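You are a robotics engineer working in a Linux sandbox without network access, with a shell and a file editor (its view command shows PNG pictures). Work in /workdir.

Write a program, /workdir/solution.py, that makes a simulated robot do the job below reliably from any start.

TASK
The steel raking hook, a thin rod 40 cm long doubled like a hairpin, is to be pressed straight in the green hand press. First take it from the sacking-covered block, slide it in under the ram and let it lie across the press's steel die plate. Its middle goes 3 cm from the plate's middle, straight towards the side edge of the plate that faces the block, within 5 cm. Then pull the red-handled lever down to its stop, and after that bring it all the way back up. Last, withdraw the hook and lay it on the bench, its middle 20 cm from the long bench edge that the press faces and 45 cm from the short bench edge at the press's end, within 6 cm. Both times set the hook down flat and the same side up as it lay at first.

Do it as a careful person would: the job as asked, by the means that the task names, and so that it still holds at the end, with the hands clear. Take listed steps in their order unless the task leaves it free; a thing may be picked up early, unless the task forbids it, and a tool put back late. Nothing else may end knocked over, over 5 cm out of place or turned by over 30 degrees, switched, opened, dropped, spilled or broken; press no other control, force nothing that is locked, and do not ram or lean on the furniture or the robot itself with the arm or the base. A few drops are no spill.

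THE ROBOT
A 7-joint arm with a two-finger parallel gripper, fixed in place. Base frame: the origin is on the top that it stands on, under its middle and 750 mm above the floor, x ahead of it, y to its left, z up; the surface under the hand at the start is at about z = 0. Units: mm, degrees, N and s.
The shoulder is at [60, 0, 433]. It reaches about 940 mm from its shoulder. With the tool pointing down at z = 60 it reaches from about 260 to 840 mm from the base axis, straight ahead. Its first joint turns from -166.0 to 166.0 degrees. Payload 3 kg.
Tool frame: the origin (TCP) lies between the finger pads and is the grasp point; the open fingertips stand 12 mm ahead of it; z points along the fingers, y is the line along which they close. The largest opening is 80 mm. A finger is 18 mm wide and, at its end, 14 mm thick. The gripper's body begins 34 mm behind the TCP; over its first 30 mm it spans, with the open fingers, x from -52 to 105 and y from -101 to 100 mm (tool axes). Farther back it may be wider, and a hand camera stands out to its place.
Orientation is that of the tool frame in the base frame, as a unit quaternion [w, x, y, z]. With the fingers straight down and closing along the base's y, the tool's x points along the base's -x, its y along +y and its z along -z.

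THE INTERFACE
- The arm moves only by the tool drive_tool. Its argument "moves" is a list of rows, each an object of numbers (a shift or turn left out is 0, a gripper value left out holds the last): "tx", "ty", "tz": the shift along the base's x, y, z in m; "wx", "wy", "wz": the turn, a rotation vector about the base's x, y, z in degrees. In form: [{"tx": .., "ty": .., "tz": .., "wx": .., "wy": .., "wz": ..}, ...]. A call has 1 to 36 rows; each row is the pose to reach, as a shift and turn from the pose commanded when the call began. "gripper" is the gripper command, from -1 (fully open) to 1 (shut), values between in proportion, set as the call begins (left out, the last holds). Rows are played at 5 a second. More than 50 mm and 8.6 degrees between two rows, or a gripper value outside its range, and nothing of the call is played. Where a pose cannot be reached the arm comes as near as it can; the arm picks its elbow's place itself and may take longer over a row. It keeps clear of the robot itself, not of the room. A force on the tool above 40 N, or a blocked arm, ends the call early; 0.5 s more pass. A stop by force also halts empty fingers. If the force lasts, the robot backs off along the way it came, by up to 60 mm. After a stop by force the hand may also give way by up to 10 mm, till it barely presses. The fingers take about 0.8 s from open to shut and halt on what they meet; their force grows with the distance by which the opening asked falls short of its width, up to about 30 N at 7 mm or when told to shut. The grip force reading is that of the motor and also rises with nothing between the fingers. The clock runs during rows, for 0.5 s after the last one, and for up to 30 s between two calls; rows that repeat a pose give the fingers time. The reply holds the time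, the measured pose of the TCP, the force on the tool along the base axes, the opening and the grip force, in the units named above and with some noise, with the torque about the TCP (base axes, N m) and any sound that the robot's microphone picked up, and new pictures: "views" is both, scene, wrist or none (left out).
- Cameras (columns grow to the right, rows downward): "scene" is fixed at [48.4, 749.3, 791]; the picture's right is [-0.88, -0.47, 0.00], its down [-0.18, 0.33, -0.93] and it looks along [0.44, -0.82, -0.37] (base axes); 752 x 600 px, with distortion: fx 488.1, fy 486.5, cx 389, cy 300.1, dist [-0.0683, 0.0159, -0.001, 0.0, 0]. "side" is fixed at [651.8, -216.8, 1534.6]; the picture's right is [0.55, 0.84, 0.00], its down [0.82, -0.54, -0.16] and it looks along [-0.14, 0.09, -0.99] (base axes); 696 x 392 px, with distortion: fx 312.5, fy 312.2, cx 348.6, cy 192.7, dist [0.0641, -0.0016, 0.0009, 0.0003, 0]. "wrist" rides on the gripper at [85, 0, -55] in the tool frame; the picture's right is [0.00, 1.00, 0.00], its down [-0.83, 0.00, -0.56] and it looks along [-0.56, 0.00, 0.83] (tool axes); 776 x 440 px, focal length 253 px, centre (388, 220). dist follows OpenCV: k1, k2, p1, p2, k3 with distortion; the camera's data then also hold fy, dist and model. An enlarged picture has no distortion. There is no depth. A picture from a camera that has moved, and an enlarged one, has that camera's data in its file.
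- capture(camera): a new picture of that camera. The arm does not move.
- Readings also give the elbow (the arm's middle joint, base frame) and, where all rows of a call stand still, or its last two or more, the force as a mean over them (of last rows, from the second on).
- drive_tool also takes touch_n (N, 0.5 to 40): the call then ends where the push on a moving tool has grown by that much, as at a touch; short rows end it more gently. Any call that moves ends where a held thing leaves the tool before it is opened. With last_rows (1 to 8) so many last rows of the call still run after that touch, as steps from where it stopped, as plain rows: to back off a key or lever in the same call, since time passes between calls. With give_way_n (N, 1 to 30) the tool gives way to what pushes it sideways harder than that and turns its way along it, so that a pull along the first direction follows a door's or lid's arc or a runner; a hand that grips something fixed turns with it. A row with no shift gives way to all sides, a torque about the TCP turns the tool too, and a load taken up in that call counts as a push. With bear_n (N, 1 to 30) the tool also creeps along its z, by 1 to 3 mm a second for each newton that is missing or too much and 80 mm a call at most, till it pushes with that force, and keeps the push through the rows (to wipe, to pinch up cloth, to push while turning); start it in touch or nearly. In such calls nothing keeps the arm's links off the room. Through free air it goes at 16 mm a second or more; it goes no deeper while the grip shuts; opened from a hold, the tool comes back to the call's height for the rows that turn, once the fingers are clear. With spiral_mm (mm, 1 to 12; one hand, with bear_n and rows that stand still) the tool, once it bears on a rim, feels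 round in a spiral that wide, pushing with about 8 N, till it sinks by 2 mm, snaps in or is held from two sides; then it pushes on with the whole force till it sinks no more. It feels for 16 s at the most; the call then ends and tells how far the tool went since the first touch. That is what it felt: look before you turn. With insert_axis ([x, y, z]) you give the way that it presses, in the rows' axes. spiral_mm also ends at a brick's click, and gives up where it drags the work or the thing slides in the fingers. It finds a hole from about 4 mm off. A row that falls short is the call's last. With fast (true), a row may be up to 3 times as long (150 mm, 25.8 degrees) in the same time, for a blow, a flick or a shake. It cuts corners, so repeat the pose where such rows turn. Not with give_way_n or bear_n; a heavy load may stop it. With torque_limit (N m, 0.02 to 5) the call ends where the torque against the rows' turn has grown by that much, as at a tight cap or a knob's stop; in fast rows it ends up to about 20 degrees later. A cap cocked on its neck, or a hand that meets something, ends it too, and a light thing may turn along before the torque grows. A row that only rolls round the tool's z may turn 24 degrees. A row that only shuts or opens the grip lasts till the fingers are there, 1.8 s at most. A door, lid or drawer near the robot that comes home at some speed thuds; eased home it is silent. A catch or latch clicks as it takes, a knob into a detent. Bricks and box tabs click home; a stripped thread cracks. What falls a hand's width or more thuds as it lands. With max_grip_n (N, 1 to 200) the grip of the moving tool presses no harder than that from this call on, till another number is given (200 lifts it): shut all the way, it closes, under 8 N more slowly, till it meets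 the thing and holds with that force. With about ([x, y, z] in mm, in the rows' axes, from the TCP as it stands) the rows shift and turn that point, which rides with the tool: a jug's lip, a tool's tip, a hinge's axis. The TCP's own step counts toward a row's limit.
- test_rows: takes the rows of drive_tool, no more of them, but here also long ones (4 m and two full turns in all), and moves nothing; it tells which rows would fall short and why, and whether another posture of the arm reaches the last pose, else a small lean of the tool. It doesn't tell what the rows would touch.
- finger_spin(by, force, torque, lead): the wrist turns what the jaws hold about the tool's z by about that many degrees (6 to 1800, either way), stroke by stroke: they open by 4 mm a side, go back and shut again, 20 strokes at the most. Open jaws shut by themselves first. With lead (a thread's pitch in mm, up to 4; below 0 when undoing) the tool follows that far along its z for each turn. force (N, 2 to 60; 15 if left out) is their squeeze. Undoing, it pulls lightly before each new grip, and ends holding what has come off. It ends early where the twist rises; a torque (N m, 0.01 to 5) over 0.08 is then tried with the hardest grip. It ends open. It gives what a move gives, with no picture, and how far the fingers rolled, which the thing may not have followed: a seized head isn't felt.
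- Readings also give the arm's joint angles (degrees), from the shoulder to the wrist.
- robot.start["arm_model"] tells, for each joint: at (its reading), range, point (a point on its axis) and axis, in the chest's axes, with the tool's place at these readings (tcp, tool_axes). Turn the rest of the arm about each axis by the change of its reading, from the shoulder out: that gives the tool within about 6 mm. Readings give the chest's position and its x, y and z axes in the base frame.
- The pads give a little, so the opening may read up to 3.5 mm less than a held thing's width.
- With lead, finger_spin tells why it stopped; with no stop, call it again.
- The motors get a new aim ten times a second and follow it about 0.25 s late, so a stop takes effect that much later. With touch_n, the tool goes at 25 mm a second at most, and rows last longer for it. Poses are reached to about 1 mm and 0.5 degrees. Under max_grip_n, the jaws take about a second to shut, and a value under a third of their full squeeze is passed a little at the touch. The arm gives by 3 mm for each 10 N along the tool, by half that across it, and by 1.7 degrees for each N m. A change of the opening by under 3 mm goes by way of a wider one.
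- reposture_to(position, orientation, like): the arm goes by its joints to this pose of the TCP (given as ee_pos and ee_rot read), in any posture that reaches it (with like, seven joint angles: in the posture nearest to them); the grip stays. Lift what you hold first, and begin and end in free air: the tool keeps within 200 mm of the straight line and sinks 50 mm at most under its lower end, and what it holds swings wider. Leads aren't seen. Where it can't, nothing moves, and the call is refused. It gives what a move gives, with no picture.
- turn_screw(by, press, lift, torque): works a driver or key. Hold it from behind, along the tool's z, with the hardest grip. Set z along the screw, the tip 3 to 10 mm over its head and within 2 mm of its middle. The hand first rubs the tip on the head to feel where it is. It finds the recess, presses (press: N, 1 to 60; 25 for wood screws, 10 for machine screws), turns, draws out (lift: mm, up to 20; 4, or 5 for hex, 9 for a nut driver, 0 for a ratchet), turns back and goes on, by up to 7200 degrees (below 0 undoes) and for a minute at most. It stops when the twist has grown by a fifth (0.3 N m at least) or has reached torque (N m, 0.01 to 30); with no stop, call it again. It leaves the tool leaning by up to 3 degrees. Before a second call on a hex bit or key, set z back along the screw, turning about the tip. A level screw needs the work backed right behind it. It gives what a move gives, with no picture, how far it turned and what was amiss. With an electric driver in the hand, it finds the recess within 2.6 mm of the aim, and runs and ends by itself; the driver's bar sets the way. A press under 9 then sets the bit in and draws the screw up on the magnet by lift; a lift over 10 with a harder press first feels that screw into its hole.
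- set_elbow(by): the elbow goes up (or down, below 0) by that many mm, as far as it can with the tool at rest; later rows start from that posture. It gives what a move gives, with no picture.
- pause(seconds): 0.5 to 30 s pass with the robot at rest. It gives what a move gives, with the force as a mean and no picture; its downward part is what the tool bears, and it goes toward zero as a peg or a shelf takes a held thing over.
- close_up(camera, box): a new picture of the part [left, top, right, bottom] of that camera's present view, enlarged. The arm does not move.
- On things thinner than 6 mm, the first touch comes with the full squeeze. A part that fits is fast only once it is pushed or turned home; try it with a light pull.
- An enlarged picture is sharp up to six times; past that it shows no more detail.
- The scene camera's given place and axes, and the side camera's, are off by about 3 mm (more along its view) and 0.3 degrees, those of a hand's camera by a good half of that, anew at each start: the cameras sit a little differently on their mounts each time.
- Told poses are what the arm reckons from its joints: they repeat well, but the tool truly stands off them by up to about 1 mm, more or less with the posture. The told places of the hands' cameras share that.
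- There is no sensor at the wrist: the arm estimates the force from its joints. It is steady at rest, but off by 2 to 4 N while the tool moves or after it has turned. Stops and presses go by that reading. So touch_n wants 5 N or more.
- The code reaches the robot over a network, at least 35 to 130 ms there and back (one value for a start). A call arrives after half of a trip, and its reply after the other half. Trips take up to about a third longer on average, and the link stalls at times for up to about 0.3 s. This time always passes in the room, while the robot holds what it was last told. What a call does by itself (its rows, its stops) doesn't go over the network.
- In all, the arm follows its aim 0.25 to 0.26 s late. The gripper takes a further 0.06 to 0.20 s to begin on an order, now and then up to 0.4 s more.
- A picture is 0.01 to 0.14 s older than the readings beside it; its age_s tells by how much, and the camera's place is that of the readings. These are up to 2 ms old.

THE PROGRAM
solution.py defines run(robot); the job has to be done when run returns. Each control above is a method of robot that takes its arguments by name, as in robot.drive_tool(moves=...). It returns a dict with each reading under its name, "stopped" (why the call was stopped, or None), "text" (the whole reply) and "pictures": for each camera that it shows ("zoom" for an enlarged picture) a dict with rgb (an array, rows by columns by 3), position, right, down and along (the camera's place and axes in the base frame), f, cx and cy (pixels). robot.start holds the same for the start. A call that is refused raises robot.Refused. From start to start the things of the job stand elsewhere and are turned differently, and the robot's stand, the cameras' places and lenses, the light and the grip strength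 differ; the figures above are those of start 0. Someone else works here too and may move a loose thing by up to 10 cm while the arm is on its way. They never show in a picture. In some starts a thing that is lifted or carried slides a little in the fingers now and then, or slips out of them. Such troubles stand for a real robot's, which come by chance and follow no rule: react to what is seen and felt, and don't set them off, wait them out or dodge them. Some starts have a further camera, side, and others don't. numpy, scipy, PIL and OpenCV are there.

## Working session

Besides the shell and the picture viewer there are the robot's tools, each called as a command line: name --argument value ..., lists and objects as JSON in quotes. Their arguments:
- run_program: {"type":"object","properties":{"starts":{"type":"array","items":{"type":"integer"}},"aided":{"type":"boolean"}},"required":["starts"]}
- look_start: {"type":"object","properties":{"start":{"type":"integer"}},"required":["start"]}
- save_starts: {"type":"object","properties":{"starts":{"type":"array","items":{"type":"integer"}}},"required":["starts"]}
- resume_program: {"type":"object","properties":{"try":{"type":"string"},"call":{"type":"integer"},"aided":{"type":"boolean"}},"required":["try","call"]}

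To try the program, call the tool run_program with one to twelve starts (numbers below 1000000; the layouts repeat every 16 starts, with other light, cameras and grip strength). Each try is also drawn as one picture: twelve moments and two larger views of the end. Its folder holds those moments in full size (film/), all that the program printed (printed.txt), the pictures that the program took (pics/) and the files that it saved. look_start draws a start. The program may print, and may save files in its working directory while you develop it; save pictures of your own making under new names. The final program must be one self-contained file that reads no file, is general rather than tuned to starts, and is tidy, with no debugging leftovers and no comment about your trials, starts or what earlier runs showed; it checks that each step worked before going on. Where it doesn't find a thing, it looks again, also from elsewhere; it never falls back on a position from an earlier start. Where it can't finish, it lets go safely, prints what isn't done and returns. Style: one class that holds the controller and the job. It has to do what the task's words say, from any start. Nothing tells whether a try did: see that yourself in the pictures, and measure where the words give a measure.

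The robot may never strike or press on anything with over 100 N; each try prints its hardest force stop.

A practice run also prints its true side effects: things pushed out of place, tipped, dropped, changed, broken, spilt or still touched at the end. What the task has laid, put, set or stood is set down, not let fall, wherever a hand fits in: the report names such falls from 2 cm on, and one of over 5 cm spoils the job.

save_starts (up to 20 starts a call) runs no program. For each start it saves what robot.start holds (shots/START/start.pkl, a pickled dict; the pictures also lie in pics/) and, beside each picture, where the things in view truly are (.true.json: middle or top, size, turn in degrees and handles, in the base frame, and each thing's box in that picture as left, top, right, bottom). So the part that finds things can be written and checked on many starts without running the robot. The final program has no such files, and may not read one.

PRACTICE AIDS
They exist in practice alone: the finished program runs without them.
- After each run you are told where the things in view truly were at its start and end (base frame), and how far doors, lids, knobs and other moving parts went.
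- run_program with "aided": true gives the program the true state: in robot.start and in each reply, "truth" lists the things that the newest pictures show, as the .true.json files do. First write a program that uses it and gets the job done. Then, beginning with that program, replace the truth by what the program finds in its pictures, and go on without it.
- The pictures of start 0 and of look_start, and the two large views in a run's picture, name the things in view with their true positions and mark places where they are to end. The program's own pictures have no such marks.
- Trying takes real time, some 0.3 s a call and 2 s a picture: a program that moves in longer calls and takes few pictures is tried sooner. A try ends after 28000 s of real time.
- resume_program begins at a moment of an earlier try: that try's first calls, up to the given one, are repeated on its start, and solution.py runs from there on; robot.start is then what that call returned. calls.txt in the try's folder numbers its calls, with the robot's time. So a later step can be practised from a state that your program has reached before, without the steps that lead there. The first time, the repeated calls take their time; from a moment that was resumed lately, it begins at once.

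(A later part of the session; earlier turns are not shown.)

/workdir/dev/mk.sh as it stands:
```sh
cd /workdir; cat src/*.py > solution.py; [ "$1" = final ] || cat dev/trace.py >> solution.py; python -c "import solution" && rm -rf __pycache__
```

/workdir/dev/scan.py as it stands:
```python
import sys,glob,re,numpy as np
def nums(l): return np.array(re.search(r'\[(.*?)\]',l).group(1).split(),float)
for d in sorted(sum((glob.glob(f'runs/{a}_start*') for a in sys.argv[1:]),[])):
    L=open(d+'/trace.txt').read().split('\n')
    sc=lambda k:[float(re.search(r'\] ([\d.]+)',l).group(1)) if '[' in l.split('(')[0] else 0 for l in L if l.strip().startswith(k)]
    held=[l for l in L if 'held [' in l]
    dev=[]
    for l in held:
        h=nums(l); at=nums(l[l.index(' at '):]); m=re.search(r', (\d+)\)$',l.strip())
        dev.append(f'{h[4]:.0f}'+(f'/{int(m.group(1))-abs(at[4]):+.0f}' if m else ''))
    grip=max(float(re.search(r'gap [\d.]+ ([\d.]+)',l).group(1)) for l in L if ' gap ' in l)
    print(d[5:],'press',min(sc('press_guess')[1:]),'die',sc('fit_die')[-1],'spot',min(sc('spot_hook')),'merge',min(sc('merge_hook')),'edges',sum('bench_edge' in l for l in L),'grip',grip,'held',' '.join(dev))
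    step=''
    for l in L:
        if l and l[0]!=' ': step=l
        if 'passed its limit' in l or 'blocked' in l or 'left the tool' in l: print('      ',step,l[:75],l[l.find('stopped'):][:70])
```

```bash
cd /workdir; cat src/25_press.py src/30_hook.py src/50_find.py
```

```text
    # ------------------------------------------------------------ seeing the press and the bench

    @staticmethod
    def colours(view):
        """How much each pixel is like the press's green and like the handle's red, 0 to 1."""
        rgb = cv2.blur(np.asarray(view["rgb"], np.float32), (3, 3))
        cast = np.median((rgb + 8) / (rgb.mean(2, keepdims=True) + 8), axis=(0, 1))
        red, green, blue = np.moveaxis(rgb / cast + 4, 2, 0)
        paint = (np.clip((green / red - 1.12) / 0.12, 0, 1)
                 * np.clip((0.27 - np.abs(blue / green - 0.97)) / 0.08, 0, 1))
        handle = np.clip((red / np.maximum(green, blue) - 1.3) / 0.3, 0, 1)
        return np.dstack([paint, handle]).astype(np.float32)

    @staticmethod
    def lever_point(radius, turn):
        """A point on the lever, in the press frame, with the lever pulled by this angle."""
        lean = np.radians(LEVER_LEAN - turn)
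        return PIVOT + np.multiply.outer(radius, [0.0, np.sin(lean), np.cos(lean)])

    def press_guess(self, views, near=None):
        """The pose at which the press's colours fit all views best, and its score up to 1."""
        body = [(x, y, z) for x in (-28, 28) for y in (135, 195) for z in (10, 100, 190, 280)]
        body += [(x, y, z) for x in (-28, 28) for y in (-35, 40) for z in (200, 280)]
        foot = [(x, y, -30) for x in (-100, 100) for y in (-45, 10, 70, 130, 180)]
        foot += [(x, -86, -30) for x in (-60, 0, 60)]
        bare = [(x, y, -55) for x in (-130, 130) for y in (-70, 0, 70, 140, 210)]
        bare += [(x, -116, -55) for x in (-80, 0, 80)] + [(x, y, 0) for x in (-68, 68) for y in (-48, 48)]
        handle = self.lever_point(np.linspace(HANDLE[0] + 10, HANDLE[1] - 10, 5), 0)
        groups = [(body, (0.4, 0)), (foot, (0.35, 0)), (bare, (-0.3, 0)), (handle, (0, 0.25))]
        points = np.concatenate([group for group, _ in groups])
        weights = np.concatenate([np.tile(w, (len(group), 1)) / len(group) for group, w in groups])
        masks = [self.colours(view) for view in views]

        def best_of(spots, yaws):
            scores = np.zeros((len(yaws), len(spots)))
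            for row, yaw in zip(scores, yaws):
                cloud = spots[:, None] + apply(pose(yaw=yaw), points)
                for mask, view in zip(masks, views):
                    row += (np.nan_to_num(sample(mask, view, cloud), nan=0.3) * weights).sum((1, 2))
            i, j = np.unravel_index(scores.argmax(), scores.shape)
            return pose(spots[j], yaws[i]), scores[i, j] / len(views)

        if near is None:
            spots = grid(np.arange(-300, 1200, 30), np.arange(-1100, 1101, 30), DIE_HEIGHT).reshape(-1, 3)
            near, _ = best_of(spots[np.linalg.norm(spots, axis=1) < 1200], np.arange(0, 360, 12))
        for step, turn in ((10, 4), (3, 1)):
            marks = np.arange(-5, 6)
            spots = near[:3, 3] + grid(marks * step, marks * step, 0).reshape(-1, 3)
            near, score = best_of(spots, angles(near)[0] + marks * turn)
        return near, score

    @staticmethod
    def edge_pieces(boxes):
        """The edges of these boxes as pieces of at most about 30 mm."""
        pieces = []
        for box in np.array(boxes, float):
            for corner in np.ndindex(2, 2, 2):
                start = box[corner, range(3)]
                for axis in np.flatnonzero(np.equal(corner, 0)):
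                    edge = np.eye(3)[axis] * (box[1] - box[0])
                    line = np.linspace(start, start + edge, int(edge[axis] / 30 + 0.75) + 1)
                    pieces += list(zip(line[:-1], line[1:]))
        return np.array(pieces)

    @staticmethod
    def hidden_by_press(points, eye):
        """Which points of the press frame the press itself hides from an eye."""
        boxes = np.array(PRESS + STOPS, float) + [[0.5], [-0.5]]
        times = (boxes - points[:, None, None]) / (eye - points + 1e-9)[:, None, None]
        enter, leave = times.min(2).max(2), times.max(2).min(2)
        return ((enter < leave) & (leave > 0) & (enter < 1)).any(1)

    def edge_responses(self, view, press, pieces, offsets):
        """The pieces in sight, and how much the picture shows an edge beside each."""
        middles = pieces.mean(1)
        profile, across = self.profiles(view["colour"], view, apply(press, pieces), offsets)
        seen = ~np.isnan(profile[:, np.abs(offsets) < 3]).any((1, 2))
        seen &= ~self.hidden_by_press(middles, apply(inverse(press), view["position"]))
        slope = np.nan_to_num(cv2.GaussianBlur(np.gradient(profile, axis=1), (3, 1), 0))
        response = np.abs(slope.mean(2)) + 3 * slope.std(2)
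        return middles[seen], across[seen], response[seen]

    def vote_press(self, views, start):
        """The pose within 40 mm and 8 degrees at which most edges of foot and die plate show."""
        offsets = np.arange(-70, 70.1, 0.5)
        steps = np.arange(-40, 40.1, 2.0)
        changes = np.array([(x, y, turn) for x in steps for y in steps for turn in range(-8, 9)])
        votes = np.zeros(len(changes))
        pieces = self.edge_pieces([FOOT, DIE])
        for view in views:
            for middle, across, response in zip(*self.edge_responses(view, start, pieces, offsets)):
                local = across @ start[:3, :3]
                shifts = changes @ [local[0], local[1], np.radians(np.cross(middle, local)[2])]
                votes += np.interp(shifts, offsets, np.convolve(np.tanh(response / 0.08), np.hanning(9), "same"))
        x, y, turn = changes[votes.argmax()]
        return start @ pose((x, y, 0), turn)

    def fit_die(self, views, start, freedom=(10, 10, 3, 3, 0.01, 0.01)):
        """Refine the press's pose on the die plate's edges; also gives the share of them that fits."""
        offsets = np.arange(-12, 12.1, 0.5)
        pieces = self.edge_pieces([DIE] + STOPS)
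        press = start
        for spread in (3, 2, 1.5, 1.2):
            marks, fitting = [], []
            for view in views:
                middles, across, response = self.edge_responses(view, press, pieces, offsets)
                shift, height = self.peaks(offsets, response, spread)
                goal = (apply(press, middles) * across).sum(1) + shift
                marks.append((middles, across, goal, np.clip(height / 0.08, 0, 1)))
                fitting += list((np.abs(shift) < 1.5) & (height > 0.025))
            press = self.settle(start, press, marks, freedom, 0.35 * spread)
        return press, sum(fitting) / max(len(fitting), 20)

    def bench_edge(self, views, outward, span):
        """The bench's edge in a direction from the press, as (normal, distance) in the press frame.

        The bench top ends where its grain stops lying at the same place in two views;
        the edge is the clearest straight line near there. None if the views do not show it.
        """
        distances = np.arange(260.0, 900, 2.0)
        along = np.arange(*span, 2.0)
        outside = pose((0, 0, -DIE_HEIGHT), outward)
        plans = [sample(view["grey"], view, apply(self.press @ outside, grid(distances, along, 0))) for view in views]
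        a, b = (np.tanh(50 * np.nan_to_num(cv2.GaussianBlur(plan, (9, 9), 1.8) - cv2.GaussianBlur(plan, (17, 17), 5)))
                for plan in plans)
        alike = (a * b).mean(0) / np.sqrt((a * a).mean(0) * (b * b).mean(0) + 1e-4)
        end = np.cumsum(alike - 0.45).argmax()
        if not 20 < end < len(distances) - 20 or np.isnan(np.array(plans)[:, :, end + 20]).mean() > 0.3:
            return None
        offsets = np.arange(-46.0, 36, 2.0)
        best, edge = 0.03, None
        for turn in np.arange(-12, 12.1, 0.5):
            frame = outside @ pose((distances[end], along.mean(), 0), turn)
            plan = apply(self.press @ frame, grid(offsets, along - along.mean(), 0))
            steps = []
            for view in views:
                strip = sample(view["colour"], view, plan)
                step = np.median(cv2.blur(np.nan_to_num(strip[:, 6:] - strip[:, :-6]), (1, 9)), 0)
                steps.append(np.linalg.norm(step, axis=1) + 3 * step.std(1))
            step = np.convolve(np.mean(steps, 0), np.ones(5) / 5, "same")
            if step.max() > best:
                best, edge = step.max(), (frame[:2, 0], frame[:2, 0] @ frame[:2, 3] + offsets[step.argmax() + 3])
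        return edge

    def block_front(self):
        """The y, in the press frame, of the block's front edge: a step in colour at one place in both views.

        Where they show none, the hook lies well inside.
        """
        x, y, z = self.in_press(self.hook)[:3, 3]
        ys = y + np.arange(-260, 60, 2.0)
        plan = apply(self.press, grid(x + np.arange(-100, 40, 2.0), ys, z - ROD_RADIUS))
        steps = []
        for view in self.hook_views:
            strip = np.ma.masked_invalid(sample(view["colour"], view, plan))
            profile = median_filter(np.ma.median(strip, 1).filled(np.nan), (9, 1), mode="nearest")
            step = np.nan_to_num(profile[6:] - profile[:-6])
            steps.append(np.abs(step.mean(1)) + 3 * step.std(1))
        step = np.convolve(np.min(steps, 0), np.ones(5) / 5, "same")
        return ys[step.argmax() + 3] if step.max() > 0.22 else y - LEDGE[1]

    # ------------------------------------------------------------ seeing the hook

    @staticmethod
    def hook_pieces():
        """The hook's centre line as short straight pieces; the last five are the loop."""
        along, half = np.array(LEG).T
        marks = np.linspace(along[0], along[-1], 16)
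        leg = np.c_[marks, np.interp(marks, along, half), 0 * marks]
        bend = np.c_[LOOP, np.zeros(len(LOOP))]
        mirror = (1, -1, 1)
        lines = [leg * mirror, leg, np.r_[bend[::-1] * mirror, bend]]
        return np.concatenate([np.stack([line[:-1], line[1:]], 1) for line in lines])

    def hook_guesses(self, view, centre, reach, heights, count=5):
        """Level poses at which thin ridges in the picture line up as a hairpin."""
        eye = view["position"]
        drops = eye[2] - np.asarray(heights, float)
        drop = np.sqrt(drops.max() * drops.min())
        pixel = max(1.0, 0.85 * drop / view["f"])
        marks = np.arange(-reach - 230, reach + 230, pixel)
        plan = sample(view["grey"], view, grid(centre[0] + marks, centre[1] + marks, eye[2] - drop))
        unseen = cv2.dilate(np.isnan(plan).astype(np.uint8), np.ones((7, 7), np.uint8)) > 0
        plan = np.nan_to_num(plan, nan=4.0)
        x, y = np.meshgrid(np.arange(-12.0, 13), np.arange(-12.0, 13))
        ridges = []
        for turn in np.radians(np.arange(0, 180, 15)):
            along, across = x * np.cos(turn) + y * np.sin(turn), y * np.cos(turn) - x * np.sin(turn)
            bell = np.exp(-along ** 2 / 40 - across ** 2 / 2.6)
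            kernel = bell * (across ** 2 - (bell * across ** 2).sum() / bell.sum())
            ridges.append(np.abs(cv2.filter2D(plan, -1, kernel)))
        ridges = np.array(ridges)
        clutter = cv2.blur(ridges.mean(0), (15, 15)) + 0.05
        ridges = np.clip(1.7 * (ridges / clutter - 1.2), 0, 7) * ~unseen
        maps = [cv2.dilate(np.round(r).astype(np.uint8), np.ones((3, 3), np.uint8))[::2, ::2] for r in ridges]
        cell, size = 2 * pixel, maps[0].shape[0]
        pieces = self.hook_pieces()
        middles, steps = pieces.mean(1), pieces[:, 1] - pieces[:, 0]
        bearings = np.degrees(np.arctan2(steps[:, 1], steps[:, 0]))
        levels = np.geomspace(drops.min(), drops.max(), int(np.log(drops.max() / drops.min()) / 0.07) + 2)
        rim = int(200 * drop / drops.min() / cell) + 1
        maps = [np.pad(m, rim) for m in maps]
        found = []
        for yaw in np.arange(-180, 180, 1.5):
            turned = apply(pose(yaw=yaw), middles)
            channels = np.round((bearings + yaw) / 15).astype(int) % 12
            for level in levels:
                shifts = rim + np.round(turned[:, :2] * drop / level / cell).astype(int)
                total = np.zeros((size, size), np.uint8)
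                for channel, (i, j) in zip(channels, shifts):
                    total += maps[channel][j:j + size, i:i + size]
                _, score, _, (i, j) = cv2.minMaxLoc(total)
                spot = np.array([centre[0] + marks[2 * i], centre[1] + marks[2 * j], eye[2] - drop])
                found.append((score, yaw, spot, eye + (spot - eye) * level / drop))
        guesses = []
        for score, yaw, spot, middle in sorted(found, key=lambda item: -item[0]):
            if all(abs(wrap(yaw - y)) > 4 or np.linalg.norm(spot - s) > 25 for y, s, _ in guesses):
                guesses.append((yaw, spot, middle))
                if len(guesses) == count:
                    break
        return [pose(middle, yaw) for yaw, _, middle in guesses]

    def rod_responses(self, view, pieces):
        """How much like a round rod the picture looks beside each piece, and which pieces can be seen."""
        offsets = np.arange(-15, 15.1, 0.5)
        profile, across = self.profiles(view["grey"], view, pieces, offsets)
        seen = np.nan_to_num(profile[:, np.abs(offsets) < 4.1].mean(1), nan=GLARE) < GLARE
        slope = np.nan_to_num(cv2.GaussianBlur(np.gradient(profile, axis=1), (3, 1), 0))
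        window = np.clip(5.0 - np.abs(np.arange(-4.5, 4.6, 0.5)), 0, 2)[None] / 2
        rising = cv2.filter2D(np.maximum(slope, 0), -1, window)
        falling = cv2.filter2D(np.maximum(-slope, 0), -1, window)
        response = np.sqrt(np.maximum(rising * falling, 0))
        return offsets[8:-8], response[:, 8:-8], across, seen

    def hook_marks(self, view, hook, spread):
        """Where one view shows the pieces of a hook that is about at this pose."""
        pieces = self.hook_pieces()
        offsets, response, across, seen = self.rod_responses(view, apply(hook, pieces))
        shift, height = self.peaks(offsets, response, spread)
        shift[-5:], height[-5:] = self.peaks(offsets, response[-5:], 2 * spread)
        middles = pieces.mean(1)
        goal = (apply(hook, middles) * across).sum(1) + shift
        return middles[seen], across[seen], goal[seen], np.clip(height / 0.2, 0, 1)[seen]

    def fit_hook(self, views, start, freedom=(30, 30, 30, 8, 1, 2), spreads=(7, 5, 3.5, 2.5, 2)):
        """Refine a pose of the hook; also gives how well the worst view agrees."""
        hook = start
        for spread in spreads:
            marks = [self.hook_marks(view, hook, spread) for view in views]
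            hook = self.settle(start, hook, marks, freedom, 0.3 * spread)
        return hook, min(self.hook_match(view, hook) for view in views)

    def spot_hook(self, view, centre, reach, heights):
        """The best hook in one view within reach of a centre, and how well it fits."""
        fits = [self.fit_hook([view], guess) for guess in self.hook_guesses(view, centre, reach, heights)]
        fits = [(hook, match) for hook, match in fits if heights[0] - 50 < hook[2, 3] < heights[1] + 50]
        best = max((match for _, match in fits), default=0.0)
        return next((fit for fit in fits if fit[1] > best - 0.05), (None, 0.0))

    def merge_hook(self, views, hooks):
        """One pose in space from the poses that fit single views."""
        marks = [self.hook_marks(view, hook, 2.0) for view, hook in zip(views, hooks)]
        freedom = (30, 30, 50, 8, 10, 20)
        hook = hooks[-1]
        for scale in (10.0, 3.0, 1.0):
            hook = self.settle(hooks[-1], hook, marks, freedom, scale)
        return self.fit_hook(views, hook, freedom, (2.5, 2))

    def hook_match(self, view, hook):
        """Share of the hook's visible pieces that the view shows where the pose puts them."""
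        offsets, response, _, seen = self.rod_responses(view, apply(hook, self.hook_pieces()))
        shift, height = self.peaks(offsets, response, 12.0)
        fits = (np.abs(shift) < 1.8) & (height > 0.06)
        close_by = np.linalg.norm(view["position"] - hook[:3, 3]) < 130
        return fits[seen].sum() / max(seen.sum(), 5 if close_by else 14)


    # ------------------------------------------------------------ finding things

    @staticmethod
    def overhead(spot, height):
        """A tool pose within easy reach from which the hand camera looks down on a spot."""
        reach = np.clip(np.linalg.norm(spot[:2]) - 130, 330, 620)
        return hand((*(unit(spot[:2]) * reach), height), bearing(spot))

    def find_press(self):
        """Find the press by its colours, then measure its die plate from close by."""
        views = [self.prepare(picture) for picture in self.robot.start["pictures"].values()]
        guess, _ = self.press_guess(views)
        for swing in (0, 40, -40, 80, -80):
            views.append(self.look_from(self.overhead(apply(pose(yaw=swing), guess[:3, 3]), 740)))
            guess, score = self.press_guess(views)
            if score < 0.4:
                continue
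            near = [self.look_from(guess @ hand((-270, -190, 390), 25))]
            press = self.vote_press(near, guess)
            near.append(self.look_from(press @ hand((-200, -160, 230), 35)))
            press = self.vote_press(near, press)
            close = [self.zoom(near[-1], press[:3, 3], 2.2)]
            near.append(self.look_from(press @ hand((-240, 0, 230))))
            close.append(self.zoom(near[-1], press[:3, 3], 2.2))
            press, _ = self.fit_die(near, self.vote_press(near, press))
            press, match = self.fit_die(close, press)
            if match > 0.42:
                self.press = pose((*press[:2, 3], DIE_HEIGHT), angles(press)[0])
                return
            self.rise(600)
        raise RuntimeError("the press is nowhere to be seen")

    def find_bench_goal(self):
        """Measure the two bench edges at the press's end, and from them where the hook is to lie."""
        views = []
        for place, yaw in (((-220, -230, 400), -20), ((-40, -360, 330), -15),
                           ((-150, -400, 260), 0), ((-80, -220, 470), -30)):
            views.append(self.look_from(self.press @ hand(place, yaw)))
            if len(views) < 2:
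                continue
            long_edge = self.bench_edge(views[-2:], -90, (-100, 300))
            short_edge = self.bench_edge(views[-2:], 0, (-440, -140))
            if long_edge and short_edge and abs(long_edge[0] @ short_edge[0]) < 0.05:
                spot = np.linalg.solve([long_edge[0], short_edge[0]],
                                       [long_edge[1] - FROM_LONG_EDGE, short_edge[1] - FROM_SHORT_EDGE])
                self.bench_goal = self.press @ pose((*spot, ROD_RADIUS - DIE_HEIGHT))
                return
        raise RuntimeError("the bench's edges are not to be seen")

    def clears(self, tool, margin, boxes=PRESS):
        """Whether the hand at this pose keeps a margin from these boxes of the press frame."""
        body = [(x, y, z) for x in range(-52, 106, 26) for y in range(-100, 101, 25) for z in range(-34, -250, -20)]
        fingers = [(x, y, z) for x in (-9, 9) for y in (-45, -25, 25, 45) for z in (-15, 5)]
        points = apply(self.in_press(tool), body + fingers)[:, None]
        low, high = np.array(boxes).transpose(1, 0, 2)
        return not ((points > low - margin) & (points < high + margin)).all(2).any()

    def off_press(self, tool, margin):
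        """This tool pose, drawn back and up till the hand keeps a margin from the press."""
        while not self.clears(tool, margin):
            tool = pose(self.press[:3, :3] @ (-15, 0, 5)) @ tool
        return tool

    def view_point(self, hook, aside):
        """A tool pose above a hook and by this much to its left, clear of the press and the block."""
        stand = within_reach(level(hook) @ hand((-115, aside, 200), -0.187 * aside))
        stand = stand @ pose(yaw=twist(stand) - np.clip(twist(stand), -100, 190))
        return self.off_press(raised(stand, max(0, self.block_height + 60 - stand[2, 3])), 40)

    def measure_hook(self, guess):
        """The pose of a hook near this one, from two looks across it that agree; None if it is not there."""
        sightings = []
        for aside in (75, -75, -190, 190, 0):
            stand = self.view_point(guess, aside)
            self.rise(stand[2, 3])
            view = self.look_from(stand)
            seen, match = self.spot_hook(self.seen_from(view, guess), (0, 0), 140, (-30, 30))
            if match < 0.55:
                continue
            for other_view, other in sightings:
                hook, match = self.merge_hook([other_view, view], [guess @ other, guess @ seen])
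                if match > 0.6:
                    self.hook_views = [other_view, view]
                    return hook
            sightings.insert(0, (view, seen))
        return None

    def search_hook(self):
        """Look for the hook from high up: round its last place or beside the press, then all round."""
        first = apply(self.press, (-500, 100, 0)) if self.hook is None else self.hook[:3, 3]
        spots = [apply(pose(yaw=yaw), (reach, 0, 0)) for reach in (460, 740) for yaw in range(-75, 76, 30)]
        for spot in [first] + sorted(spots, key=lambda other: np.linalg.norm(other - first)):
            self.rise(540)
            self.travel(self.overhead(spot, 560))
            self.lean_elbow(0)
            wide = self.look()
            guess, match = self.spot_hook(wide, spot, 250, (ROD_RADIUS, 250))
            if match < 0.65:
                guess, match = self.spot_hook(self.zoom(wide, (*spot[:2], 100), 1.6), spot, 250, (ROD_RADIUS, 250))
            hook = self.measure_hook(guess) if match > 0.55 else None
            if hook is not None:
                return hook
        raise RuntimeError("the hook is nowhere to be seen")

    def find_hook(self):
        hook = None if self.hook is None else self.measure_hook(self.hook)
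        self.hook = self.search_hook() if hook is None else hook

    def find_block_corner(self):
        """See the block's front edge, then feel for the side that faces the press, clear of the hook."""
        front = self.block_front()
        hook = self.in_press(self.hook)
        legs = apply(hook, [(along, 0, 0) for along in range(-40, 200, 20)])[:, 1]
        y = next(y for y in front + np.arange(40, 1000, 20) if np.abs(legs - y).min() > 55)
        probe = self.press @ hand((LANE, y, hook[2, 3] - 4))
        self.travel(raised(probe, 50), gripper=1)
        self.lean_elbow(ELBOW_ASIDE)
        self.move(probe, touch_n=10)
        felt = self.feel_along(self.press[:3, 0] * (hook[0, 3] - LANE), back=8, step=2)
        side = apply(inverse(self.press), felt)[0] - FINGER_WIDTH / 2
        self.move(raised(self.tool, 60))
        if side < hook[0, 3] - 7:
            raise RuntimeError("the block's side is not to be felt")
        self.block_corner = np.array([side, front])
```

```bash
cd /workdir; cat src/70_lever.py src/80_job.py; cat dev/trace.py; cat dev/tipstat.py; ls runs | tail -30
```

```text
    # ------------------------------------------------------------ working the lever

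    def lever_grip(self, turn):
        """The tool's pose on the red handle, from the side, with the lever pulled by this angle."""
        lever = self.press @ pose(PIVOT, roll=turn - LEVER_LEAN)
        return lever @ pose((0, 0, HANDLE[0] + 22), 180, -90) @ pose(pitch=8)

    def lever_stand(self):
        """The tool's pose beside the press from which it sees the lever's whole way."""
        return raised(self.lever_grip(0) @ pose((0, 0, -330)), 80)

    def lever_turn(self):
        """By how much the lever is pulled, if the hand is on its handle."""
        _, y, z = self.in_press(self.tool)[:3, 3] - PIVOT
        return LEVER_LEAN - np.degrees(np.arctan2(y, z))

    def see_lever(self):
        """By how much the hand camera shows the lever to be pulled."""
        view = self.look()
        turns = np.arange(-10.0, 100)
        radii = np.linspace(HANDLE[0] + 15, HANDLE[1] - 15, 9)
        points = apply(self.press, [self.lever_point(radii, turn) for turn in turns])
        red = np.nan_to_num(sample(self.colours(view), view, points))[..., 1].mean(1)
        if red.max() < 0.3:
            raise RuntimeError("the lever's handle is not to be seen")
        return max(0.0, turns[red > 0.6 * red.max()].mean())

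    def swing_lever(self, direction):
        """Turn the held lever down (1) or up (-1) till near its stop, then feel for that from rest."""
        swing = np.linspace(2, 80, 33)[::direction]
        creep, push = (np.arange(80, 92, 0.25), 22) if direction > 0 else (np.arange(2, -3, -0.2), 8)
        for turns, force in [(swing, 26)] * 3 + [(creep, push)] * 2:
            ahead = (turns - self.lever_turn()) * direction
            if ahead[-1] > 1 and ahead[0] < 2.5:
                self.drive(*[self.lever_grip(turn) for turn in turns[ahead > 0]], step=20, touch_n=force)
            if self.gap < 20:
                raise RuntimeError("the handle has slipped from the fingers")
        return self.lever_turn()

    def work_lever(self):
        """Pull the lever down to its stop and bring it back up."""
        self.travel(self.press @ hand((-340, 0, 260)), gripper=-1)
        self.rise(620)
        self.way_back = (self.tool, self.state["joint angles"])
        wrist_on_its_side = [bearing(self.lever_grip(0)[:, 3]) + 35, 0, -10, 100, -110, 50, -70]
        self.reposture(self.lever_stand(), wrist_on_its_side)
        grip = self.lever_grip(self.see_lever())
        self.move(grip @ pose((0, 0, -90)))
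        self.move(grip, step=15)
        self.set_fingers(0, force=15)
        if not 24 < self.gap < 36:
            raise RuntimeError("the fingers do not hold the handle")
        lowest = self.swing_lever(1)
        self.swing_lever(-1)
        self.leave_lever()
        left_at = self.see_lever()
        self.turn_hand_down()
        if lowest < 75:
            raise RuntimeError("the lever does not go down to its stop")
        if left_at > 3:
            raise RuntimeError("the lever does not stay up")
        print(f"lever pulled by {lowest:.0f} degrees and brought back up")

    def leave_lever(self):
        self.set_fingers(80)
        if self.in_press(self.tool)[0, 3] > PIVOT[0] - 80:
            self.move(self.tool @ pose((0, 0, -90)), step=20)
        self.move(self.lever_stand())

    def turn_hand_down(self):
        self.reposture(*self.way_back)
        self.way_back = None

    # ------------------------------------------------------------ the job

    def die_miss(self):
        """How far the hook lies from its place across the die plate."""
        place = self.place_on_die()
        return np.inf if place is None else np.hypot(place[0] + DIE_OFFSET, place[1])

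    def load_press(self):
        """Get the hook to its place on the die plate, from wherever it is seen to lie."""
        for _ in range(7):
            self.find_hook()
            self.block_height = max(self.block_height, self.hook[2, 3])
            if self.die_miss() < 18:
                print(f"hook lies across the die plate, {self.die_miss():.0f} mm from its place")
                return
            if self.place_on_die() is not None:
                self.slide_in()
            elif not self.within_grasp(self.hook, BALANCE):
                self.drag_clear()
            else:
                self.fetch()
                self.rest_on_die()
        raise RuntimeError("the hook does not stay on the die plate")

    def press_hook(self):
        """Work the lever, and see that the hook still lies under the ram."""
        if self.die_miss() > 35:
            self.load_press()
        self.work_lever()
        self.find_hook()
        if self.die_miss() > 35:
            raise RuntimeError("the hook had left its place under the ram")

    def unload_press(self):
        """Get the hook to its place on the bench, from wherever it is seen to lie."""
        for _ in range(7):
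            self.find_hook()
            miss = np.linalg.norm(self.hook[:3, 3] - self.bench_goal[:3, 3])
            if miss < 25 and lies_flat(self.hook):
                print(f"hook lies on the bench, {miss:.0f} mm from its place")
                return
            place = self.place_on_die()
            if place is not None and place[0] > OUTSIDE + 12:
                self.slide_out()
            elif not self.within_grasp(self.hook, BALANCE):
                self.drag_clear()
            else:
                self.fetch()
                self.lay_on_bench()
        raise RuntimeError("the hook does not stay at its place on the bench")

    def let_go(self):
        """After a mishap: bring up the lever or set down the hook, and lift the open hand clear."""
        if self.way_back is not None:
            if 20 < self.gap < 40:
                self.swing_lever(-1)
            self.leave_lever()
            self.turn_hand_down()
        elif self.held is not None:
            self.set_fingers(0)
            if self.gap > 2:
                self.feel_down(5)
            else:
                self.has_fallen = True
        self.release()
        self.rise(self.block_height + 80)

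    def works(self, step):
        try:
            step()
        except (RuntimeError, ValueError, self.robot.Refused) as trouble:
            print(f"{step.__name__}: {trouble}")
            return False
        return True

    def attempt(self, step, tries):
        """Run a step till it works, letting go after each mishap; tells whether it did."""
        for _ in range(tries):
            if self.works(step):
                return True
            if not any(self.works(self.let_go) for _ in range(3)):
                break
        return False

    def run(self):
        steps = [(self.find_press, 2, "find the press"),
                 (self.find_bench_goal, 2, "find the bench's edges"),
                 (self.load_press, 7, "lay the hook across the die plate"),
                 (self.press_hook, 3, "pull the lever down and bring it back up"),
                 (self.unload_press, 7, "lay the hook on the bench")]
        while steps and self.attempt(*steps[0][:2]):
            steps.pop(0)
        if self.has_fallen:
            print("not confirmed: which side is up; the hook slipped from the fingers, and its sides look alike")
        print("not done: " + "; ".join(name for _, _, name in steps) if steps else "done")


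def run(robot):
    HookPressing(robot).run()


# ---- dev trace
import pickle as _pk, functools as _ft
np.set_printoptions(suppress=True, precision=1, linewidth=200)
_T = {"n": 0, "truth": None, "log": None, "calls": 0}
def _six(f): return np.r_[f[:3, 3], angles(f)]
def _log(*a):
    if _T["log"] is None: _T["log"] = open("trace.txt", "w")
    print(*a, file=_T["log"], flush=True)
class _Spy:
    def __init__(s, r): s._r = r
    def __getattr__(s, n):
        f = getattr(s._r, n)
        if n in ("start", "Refused"): return f
        def g(**k):
            r = f(**k); _T["calls"] += 1
            if r.get("truth") is not None and r.get("pictures"):
                _T["truth"] = next((t for t in r["truth"] if t["name"] == "raking hook"), None)
            if n in ("drive_tool", "reposture_to"):
                _log("   #%d" % _T["calls"], n[:5], r["t"], r["ee_pos"], "gap", r["finger_gap"], r["grip_force"], "F", r["force"], "el", round(r["elbow"][2]), np.round(r["joint angles"]).astype(int), (r["stopped"] or "")[:60], [l for l in r["text"].split("\n") if "sound" in l.lower() or "heard" in l.lower()] or "")
            return r
        return g
def _wrap(name):
    f = getattr(HookPressing, name)
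    @_ft.wraps(f)
    def g(self, *a, **k):
        if name not in ("look", "zoom", "fit_die", "spot_hook", "merge_hook", "press_guess", "bench_edge", "see_lever"): _log(name)
        r = f(self, *a, **k)
        t = _T["truth"]; tt = None if t is None else (t["centre"], t["yaw"], t.get("tilt"))
        if name in ("look", "zoom"):
            _T["n"] += 1
            _pk.dump(dict(pic={k: v for k, v in r.items() if k not in ("grey", "colour")}, truth=[t] if t else None, ee=(self.state["ee_pos"], self.state["ee_rot"]), gap=self.gap), open("v%02d.pkl" % _T["n"], "wb"))
            _log("   v%02d" % _T["n"], name)
        elif name in ("fit_die", "spot_hook", "merge_hook", "press_guess"):
            _log("  ", name, None if r[0] is None else _six(r[0]), round(r[1], 2), tt if "hook" in name else "")
        elif name == "watch_held":
            _log("   held", _six(hand((0, 0, 0)) @ self.held), "at", _six(self.hook), tt)
        elif name == "find_block_corner": _log("   corner", self.block_corner)
        elif name in ("bench_edge", "see_lever", "swing_lever"): _log("  ", name, r)
        elif name == "find_bench_goal": _log("   goal", _six(self.bench_goal))
        return r
    setattr(HookPressing, name, g)
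for _n in "look zoom fit_die spot_hook merge_hook press_guess watch_held bench_edge see_lever swing_lever find_bench_goal find_hook find_block_corner block_front slide_to_ledge take_at_ledge take fetch rest_on_die slide_in slide_out drag_clear lay_on_bench let_go work_lever".split():
    if hasattr(HookPressing, _n): _wrap(_n)
def run(robot):
    HookPressing(_Spy(robot)).run()
import glob,re,sys,numpy as np
rows=[]
for d in sorted(sum((glob.glob(f'runs/{a}_start*') for a in sys.argv[1:]),[])):
    try: L=open(d+'/trace.txt').read().split('\n')
    except: continue
    m=next(l for l in L if 'merge_hook' in l)
    h=np.array(re.search(r'\[(.*?)\]',m).group(1).split(),float)
    i=L.index('take'); 
    seg=L[i:i+16]
    k=next(j for j,l in enumerate(seg) if l.strip().startswith('v'))
    zs=[(float(re.search(r', ([\d.]+)\] gap ([\d.]+)',l).group(1)),float(re.search(r'gap ([\d.]+)',l).group(1))) for l in seg[k+1:] if ' drive ' in l]
    j=next((j for j,(z,g) in enumerate(zs) if g<45),None)
    if j is None: continue
    rows.append((int(d.split('start')[1])%16,d[5:],'z',h[2],'pitch',h[4],'roll',h[5],'touch',zs[j-2][0],'back',zs[j-1][0],'shut',*zs[j], m[m.rfind(','):] if '([' in m else ''))
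for r in sorted(rows): print(*r)
031_start36
031_start37
031_start38
031_start39
031_start40
031_start41
031_start42
031_start43
032_start33
032_start34
032_start35
032_start36
032_start37
032_start38
032_start40
032_start42
033_start68
033_start72
034_start60
034_start61
034_start62
034_start63
034_start64
034_start65
034_start66
034_start67
034_start69
034_start70
034_start71
034_start73
```

```bash
cd /workdir; python dev/tipstat.py 034 033; grep -n "back=17" src/60_hook.py; grep -h -B6 -A4 "force" runs/034_start69/trace.txt | head -40
```

```text
0 034_start64 z 185.3 pitch -0.1 roll -0.4 touch 197.3 back 197.4 shut 197.4 31.5 
1 034_start65 z 188.6 pitch -0.6 roll 1.0 touch 197.4 back 197.4 shut 197.4 31.9 
2 034_start66 z 187.4 pitch -0.1 roll 0.1 touch 197.5 back 197.5 shut 197.7 31.8 
3 034_start67 z 186.5 pitch -0.6 roll -0.4 touch 197.1 back 197.1 shut 197.2 31.6 
4 033_start68 z 182.8 pitch -0.3 roll -0.4 touch 197.2 back 197.0 shut 198.2 31.7 
5 034_start69 z 184.7 pitch -0.5 roll -0.5 touch 196.1 back 196.1 shut 197.1 41.4 
6 034_start70 z 188.1 pitch -0.3 roll -0.3 touch 197.2 back 197.3 shut 197.4 31.7 
7 034_start71 z 188.8 pitch -0.3 roll 0.0 touch 197.0 back 197.0 shut 197.0 38.4 
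8 033_start72 z 184.7 pitch 0.7 roll 12.5 touch 190.5 back 193.5 shut 194.0 31.7 
9 034_start73 z 186.0 pitch -0.5 roll 0.9 touch 198.0 back 197.9 shut 197.9 31.7 
12 034_start60 z 188.7 pitch -0.2 roll -0.0 touch 197.4 back 197.5 shut 197.4 31.6 
13 034_start61 z 185.3 pitch -0.2 roll 0.1 touch 197.5 back 197.5 shut 197.3 32.0 
14 034_start62 z 186.7 pitch -0.7 roll 0.1 touch 197.3 back 197.4 shut 197.4 31.9 
15 034_start63 z 186.3 pitch -0.5 roll 0.7 touch 197.9 back 197.9 shut 198.0 31.7 
60:            self.feel_down((hook @ grip)[2, 3] - 7, back=17 * abs(hook[2, 1]))
find_block_corner
block_front
   #23 drive 39.6 [711.9, 49.7, 231.7] gap 0.0 15.8 F [0.3, 0.6, -1.2] el 657 [  2  32   3 104  -2  44  50]  
   #24 repos 40.8 [712.0, 50.1, 232.0] gap 0.0 15.7 F [1.2, -1.0, -0.9] el 654 [ -8  33  14 104 -11  44  56]  
   #25 drive 43.4 [711.2, 49.4, 180.5] gap 0.0 16.6 F [-0.6, -0.9, 1.3] el 631 [ -7  38  12 103 -12  39  57]  
   #26 drive 51.3 [660.9, 99.8, 180.9] gap 0.0 15.9 F [2.2, 0.6, -1.0] el 656 [ -4  32  13 114 -12  34  62]  
   #27 drive 55.4 [639.7, 121.2, 179.8] gap 0.0 16.0 F [0.2, 0.7, 0.9] el 665 [ -2  30  13 118 -12  33  65] stopped in row 17: the force on the tool changed by as much  
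   #28 drive 56.6 [639.5, 121.0, 179.7] gap 0.0 15.2 F [1.2, 0.0, 1.1] el 665 [ -2  30  13 118 -12  33  65] stopped in row 3: the force on the tool changed by as much a 
   #29 drive 57.4 [644.8, 115.2, 179.6] gap 0.0 16.5 F [-0.2, 1.1, -1.4] el 663 [ -2  31  13 117 -12  33  64]  
   #30 drive 58.4 [645.2, 115.5, 239.5] gap 0.0 15.7 F [2.4, 0.7, -1.3] el 689 [ -3  24  15 117  -9  40  62]  
   corner [-380.3   49.6]
take
   #31 drive 60.8 [433.3, 231.4, 264.5] gap 60.0 0.1 F [1.1, 0.4, -0.6] el 751 [  8  -1  24 148   0  33  83]  
   #32 drive 62.2 [433.7, 231.8, 314.0] gap 60.0 0.1 F [0.5, 1.1, -1.6] el 757 [  9  -8  23 147   4  42  80]  
   #33 drive 64.9 [433.3, 231.5, 263.0] gap 60.0 0.1 F [0.0, 0.3, 2.5] el 750 [  8  -1  24 148   0  33  83]  
   v12 look
   #35 drive 67.7 [434.2, 231.2, 210.9] gap 60.0 0.2 F [-0.4, 0.1, 0.8] el 736 [  9   8  22 149  -7  24  88]  
   #36 drive 71.0 [434.3, 231.8, 196.2] gap 60.0 0.0 F [1.4, -1.0, -1.1] el 730 [  9  10  20 149 -10  22  90] stopped in row 13: the force on the tool changed by as much  
   #37 drive 72.2 [434.4, 231.6, 196.1] gap 60.0 0.0 F [-1.5, 0.1, -0.4] el 730 [  9  10  20 149 -10  21  90] stopped in row 3: the force on the tool changed by as much a 
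   #38 drive 73.0 [434.4, 231.7, 196.1] gap 60.0 0.0 F [-1.2, 0.1, -0.6] el 730 [  9  10  20 149 -10  21  90]  
   #39 drive 74.1 [429.3, 227.3, 197.1] gap 41.4 0.0 F [-0.1, -1.6, -1.1] el 732 [  9  10  21 150  -9  21  89] stopped in row 1: the force on the tool passed its limit at  
   #40 drive 76.5 [429.3, 227.3, 197.1] gap 31.5 22.7 F [0.1, -0.2, -0.5] el 732 [  9  10  21 150  -9  21  89]  
   #41 drive 80.9 [604.8, 112.8, 196.8] gap 31.5 23.1 F [-2.9, 3.5, -2.3] el 689 [ -3  24  14 126 -10  32  64]  
   #42 drive 83.0 [604.8, 112.9, 196.8] gap 59.7 0.1 F [-4.3, 3.2, -2.4] el 689 [ -3  24  14 126 -11  32  64]  
take_at_ledge
--
   see_lever 0.0
   #84 drive 156.9 [887.7, -125.6, 580.1] gap 79.8 0.2 F [-1.4, 0.1, -2.0] el 659 [  -1   32   -2   78 -120   47  -69]  
   #85 drive 158.9 [953.2, -186.6, 592.4] gap 79.8 0.2 F [-2.5, 0.9, -0.1] el 560 [  -8   53    0   44 -112   37  -84]  
   #86 drive 163.1 [954.1, -185.5, 591.3] gap 30.0 14.7 F [1.1, 1.8, 0.3] el 558 [  -8   53    0   44 -112   37  -83]  
swing_lever
   #87 drive 180.2 [713.8, -424.8, 436.4] gap 30.0 14.5 F [0.3, 8.4, 5.4] el 677 [ -27   27   -3  101 -148   47   42]  
   #88 drive 185.4 [710.6, -428.5, 424.6] gap 30.8 13.9 F [1.9, 1.7, 3.1] el 674 [ -28   28   -2  102 -149   47   47] stopped in row 23: the force on the tool changed by as much  ['heard: thud']
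   #89 drive 188.9 [711.0, -428.4, 425.0] gap 30.8 14.7 F [3.3, 3.6, 6.1] el 674 [ -28   28   -2  102 -149   47   47] stopped in row 14: the force on the tool changed by as much  
   swing_lever 81.6906468720821
swing_lever
   #90 drive 205.9 [944.6, -195.4, 595.2] gap 30.0 12.7 F [3.4, -1.4, 3.2] el 573 [  -7   50   -3   48 -112   38  -78]  
   #91 drive 209.8 [954.8, -185.2, 591.6] gap 30.0 13.8 F [1.4, 2.7, 2.8] el 556 [  -8   53   -2   43 -110   36  -84] stopped in row 17: the force on the tool changed by as much  
   #92 drive 211.3 [954.8, -185.1, 591.5] gap 30.0 14.8 F [1.6, -0.4, 2.5] el 556 [  -8   53   -3   43 -110   36  -84] stopped in row 4: the force on the tool changed by as much a 
   swing_lever -0.39742354248981115
```

```bash
cd /workdir; ls runs/034_start69; cat runs/034_start69/printed.txt; ls runs | cut -d_ -f1 | uniq -c | tr '\n' ' '; ls dev old
```

```text
calls.txt
film
film.png
pics
printed.txt
solution.py
trace.txt
v01.pkl
v02.pkl
v03.pkl
v04.pkl
v05.pkl
v06.pkl
v07.pkl
v08.pkl
v09.pkl
v10.pkl
v11.pkl
v12.pkl
v13.pkl
v14.pkl
v15.pkl
v16.pkl
v17.pkl
v18.pkl
v19.pkl
v20.pkl
v21.pkl
v22.pkl
v23.pkl
v24.pkl
v25.pkl
v26.pkl
v27.pkl
v28.pkl
v29.pkl
v30.pkl
v31.pkl
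v32.pkl
v33.pkl
v34.pkl
v35.pkl
hook lies across the die plate, 2 mm from its place
lever pulled by 82 degrees and brought back up
hook lies on the bench, 1 mm from its place
done
      1 002       1 003       1 004       1 005       1 006       8 007       1 008       1 009       1 010       8 011       2 012       2 013       1 014       8 015       7 016       1 017       1 018       1 019       1 020       3 021       3 022       2 023       2 024       6 025      12 026      12 027       2 028       2 029       1 030      12 031       8 032       2 033      12 034 dev:
base.py
clr.py
clr2.py
clr3.py
e1.py
e10.py
e11.py
e12.py
e13.py
e2.py
e3.py
e4.py
e5.py
e6.py
e7.py
e8.py
e9.py
g.py
kin.py
lib.py
mk.sh
mk_faults.py
scan.py
tipstat.py
trace.py
v.py
x_deep.py
x_shuttle.py
x_tip.py

old:
src_013
src_022
src_026
src_cantilever
```

```bash
cd /workdir; sed -i 's/back=17 \* abs(hook\[2, 1\]))/back=0.7 + 14 * abs(hook[2, 1]))/' src/60_hook.py; grep -n "back=0.7" src/60_hook.py; sh dev/mk.sh; wc -l solution.py
```

```text
60:            self.feel_down((hook @ grip)[2, 3] - 7, back=0.7 + 14 * abs(hook[2, 1]))
1182 solution.py
```

run_program --starts '[85,87,74,75]'

```text
start 85: the program ran to its end; ended at 304 s after 145 calls; force stops 0; side effects: none; picture: runs/035_start85/film.png
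truly, at the start (base frame, mm): raking hook middle [440.0, 235.0, 188.0], turned -49.0 degrees; press die top [799.0, -247.0, 62.0], turned -45.0 degrees; press lever middle [929.0, -211.0, 456.0], turned to -0.0 degrees (shut 0.0, open 85.0); bench's press end top [516.0, -474.0, 0.0], turned -45.0 degrees
truly, at the end (base frame, mm): raking hook middle [551.0, -448.0, 3.0], turned -43.0 degrees; press die top [799.0, -247.0, 62.0], turned -45.0 degrees; press lever middle [929.0, -211.0, 456.0], turned to -0.0 degrees (shut 0.0, open 85.0); bench's press end top [516.0, -474.0, 0.0], turned -45.0 degrees; press ram middle [799.0, -247.0, 281.0], slid to 0.0 (shut 0.0, open 86.0)
truly, parts that move: press lever turns from 0 (shut) to 85 (open) degrees: -0 at the start, -0 to 81.8 on the way, -0 at the end; press ram slides from 0 (shut) to 86 (open) mm: -0 at the start, -0 to 82.7 on the way, 0 at the end; hinge's free leaf turns from 178 (shut) to 0 (open) degrees: -0 at the start, -0 to -0 on the way, -0 at the end; hinge's free leaf turns from 178 (shut) to 0 (open) degrees: -0 at the start, -0 to -0 on the way, -0 at the end; hinge's free leaf turns from 178 (shut) to 0 (open) degrees: -0 at the start, -0 to -0 on the way, -0 at the end
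hook lies across the die plate, 0 mm from its place
lever pulled by 82 degrees and brought back up
hook lies on the bench, 3 mm from its place
done

start 87: the program ran to its end; ended at 293 s after 142 calls; force stops 0; side effects: none; picture: runs/035_start87/film.png
truly, at the start (base frame, mm): raking hook middle [503.0, 190.0, 188.0], turned -42.0 degrees; press die top [799.0, -247.0, 62.0], turned -45.0 degrees; press lever middle [929.0, -211.0, 456.0], turned to -0.0 degrees (shut 0.0, open 85.0); bench's press end top [516.0, -474.0, 0.0], turned -45.0 degrees
truly, at the end (base frame, mm): raking hook middle [549.0, -439.0, 3.0], turned -43.0 degrees; press die top [799.0, -247.0, 62.0], turned -45.0 degrees; press lever middle [929.0, -211.0, 456.0], turned to -0.0 degrees (shut 0.0, open 85.0); bench's press end top [516.0, -474.0, 0.0], turned -45.0 degrees; press ram middle [799.0, -247.0, 281.0], slid to 0.0 (shut 0.0, open 86.0)
truly, parts that move: press lever turns from 0 (shut) to 85 (open) degrees: -0 at the start, -0 to 81.8 on the way, -0 at the end; press ram slides from 0 (shut) to 86 (open) mm: -0 at the start, -0 to 82.8 on the way, 0 at the end; hinge's free leaf turns from 178 (shut) to 0 (open) degrees: -0 at the start, -0 to -0 on the way, -0 at the end; hinge's free leaf turns from 178 (shut) to 0 (open) degrees: -0 at the start, -0 to -0 on the way, -0 at the end; hinge's free leaf turns from 178 (shut) to 0 (open) degrees: -0 at the start, -0 to -0 on the way, -0 at the end
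hook lies across the die plate, 0 mm from its place
lever pulled by 82 degrees and brought back up
hook lies on the bench, 3 mm from its place
done

start 74: the program ran to its end; ended at 312 s after 145 calls; force stops 0; side effects: none; picture: runs/035_start74/film.png
truly, at the start (base frame, mm): raking hook middle [534.0, 201.0, 188.0], turned -36.0 degrees; press die top [799.0, -247.0, 62.0], turned -45.0 degrees; press lever middle [929.0, -211.0, 456.0], turned to -0.0 degrees (shut 0.0, open 85.0); bench's press end top [516.0, -474.0, 0.0], turned -45.0 degrees
truly, at the end (base frame, mm): raking hook middle [554.0, -450.0, 3.0], turned -43.0 degrees; press die top [799.0, -247.0, 62.0], turned -45.0 degrees; press lever middle [929.0, -211.0, 456.0], turned to -0.0 degrees (shut 0.0, open 85.0); bench's press end top [516.0, -474.0, 0.0], turned -45.0 degrees; press ram middle [799.0, -247.0, 281.0], slid to 0.0 (shut 0.0, open 86.0)
truly, parts that move: press lever turns from 0 (shut) to 85 (open) degrees: -0 at the start, -0 to 81.8 on the way, -0 at the end; press ram slides from 0 (shut) to 86 (open) mm: -0 at the start, -0 to 82.7 on the way, 0 at the end; hinge's free leaf turns from 178 (shut) to 0 (open) degrees: -0 at the start, -0 to -0 on the way, -0 at the end; hinge's free leaf turns from 178 (shut) to 0 (open) degrees: -0 at the start, -0 to -0 on the way, -0 at the end; hinge's free leaf turns from 178 (shut) to 0 (open) degrees: -0 at the start, -0 to -0 on the way, -0 at the end
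hook lies across the die plate, 1 mm from its place
lever pulled by 82 degrees and brought back up
hook lies on the bench, 2 mm from its place
done

start 75: the program ran to its end; ended at 302 s after 143 calls; force stops 0; side effects: none; picture: runs/035_start75/film.png
truly, at the start (base frame, mm): raking hook middle [503.0, 190.0, 188.0], turned -42.0 degrees; press die top [799.0, -247.0, 62.0], turned -45.0 degrees; press lever middle [929.0, -211.0, 456.0], turned to -0.0 degrees (shut 0.0, open 85.0); bench's press end top [516.0, -474.0, 0.0], turned -45.0 degrees
truly, at the end (base frame, mm): raking hook middle [551.0, -445.0, 3.0], turned -43.0 degrees; press die top [799.0, -247.0, 62.0], turned -45.0 degrees; press lever middle [929.0, -211.0, 456.0], turned to -0.0 degrees (shut 0.0, open 85.0); bench's press end top [516.0, -474.0, 0.0], turned -45.0 degrees; press ram middle [799.0, -247.0, 281.0], slid to 0.0 (shut 0.0, open 86.0)
truly, parts that move: press lever turns from 0 (shut) to 85 (open) degrees: -0 at the start, -0 to 81.9 on the way, -0 at the end; press ram slides from 0 (shut) to 86 (open) mm: -0 at the start, -0 to 82.8 on the way, 0 at the end; hinge's free leaf turns from 178 (shut) to 0 (open) degrees: -0 at the start, -0 to -0 on the way, -0 at the end
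hook lies across the die plate, 2 mm from its place
lever pulled by 82 degrees and brought back up
hook lies on the bench, 2 mm from its place
done
```

```bash
cd /workdir; python dev/tipstat.py 035; python dev/scan.py 035 | head -40
```

```text
5 035_start85 z 189.9 pitch -0.5 roll 0.3 touch 197.5 back 197.5 shut 198.4 31.7 
7 035_start87 z 188.8 pitch -0.1 roll 0.6 touch 197.4 back 197.4 shut 197.8 31.6 
10 035_start74 z 189.6 pitch -0.3 roll 0.5 touch 197.9 back 197.9 shut 197.8 31.9 
11 035_start75 z 188.1 pitch -0.9 roll 0.1 touch 198.0 back 199.0 shut 198.8 31.8 
035_start74 press 0.67 die 0.8 spot 0.94 merge 0.94 edges 2 grip 22.6 held -0 0 0 0 0 0
035_start75 press 0.7 die 0.82 spot 0.89 merge 0.86 edges 2 grip 27.5 held -1 0 2 -1 -9 -1
035_start85 press 0.73 die 0.75 spot 0.82 merge 0.85 edges 2 grip 24.8 held -0 -1 0 1 0 -0
035_start87 press 0.78 die 0.74 spot 0.77 merge 0.83 edges 2 grip 28.6 held -1 -0 -0 0 0 -1
```

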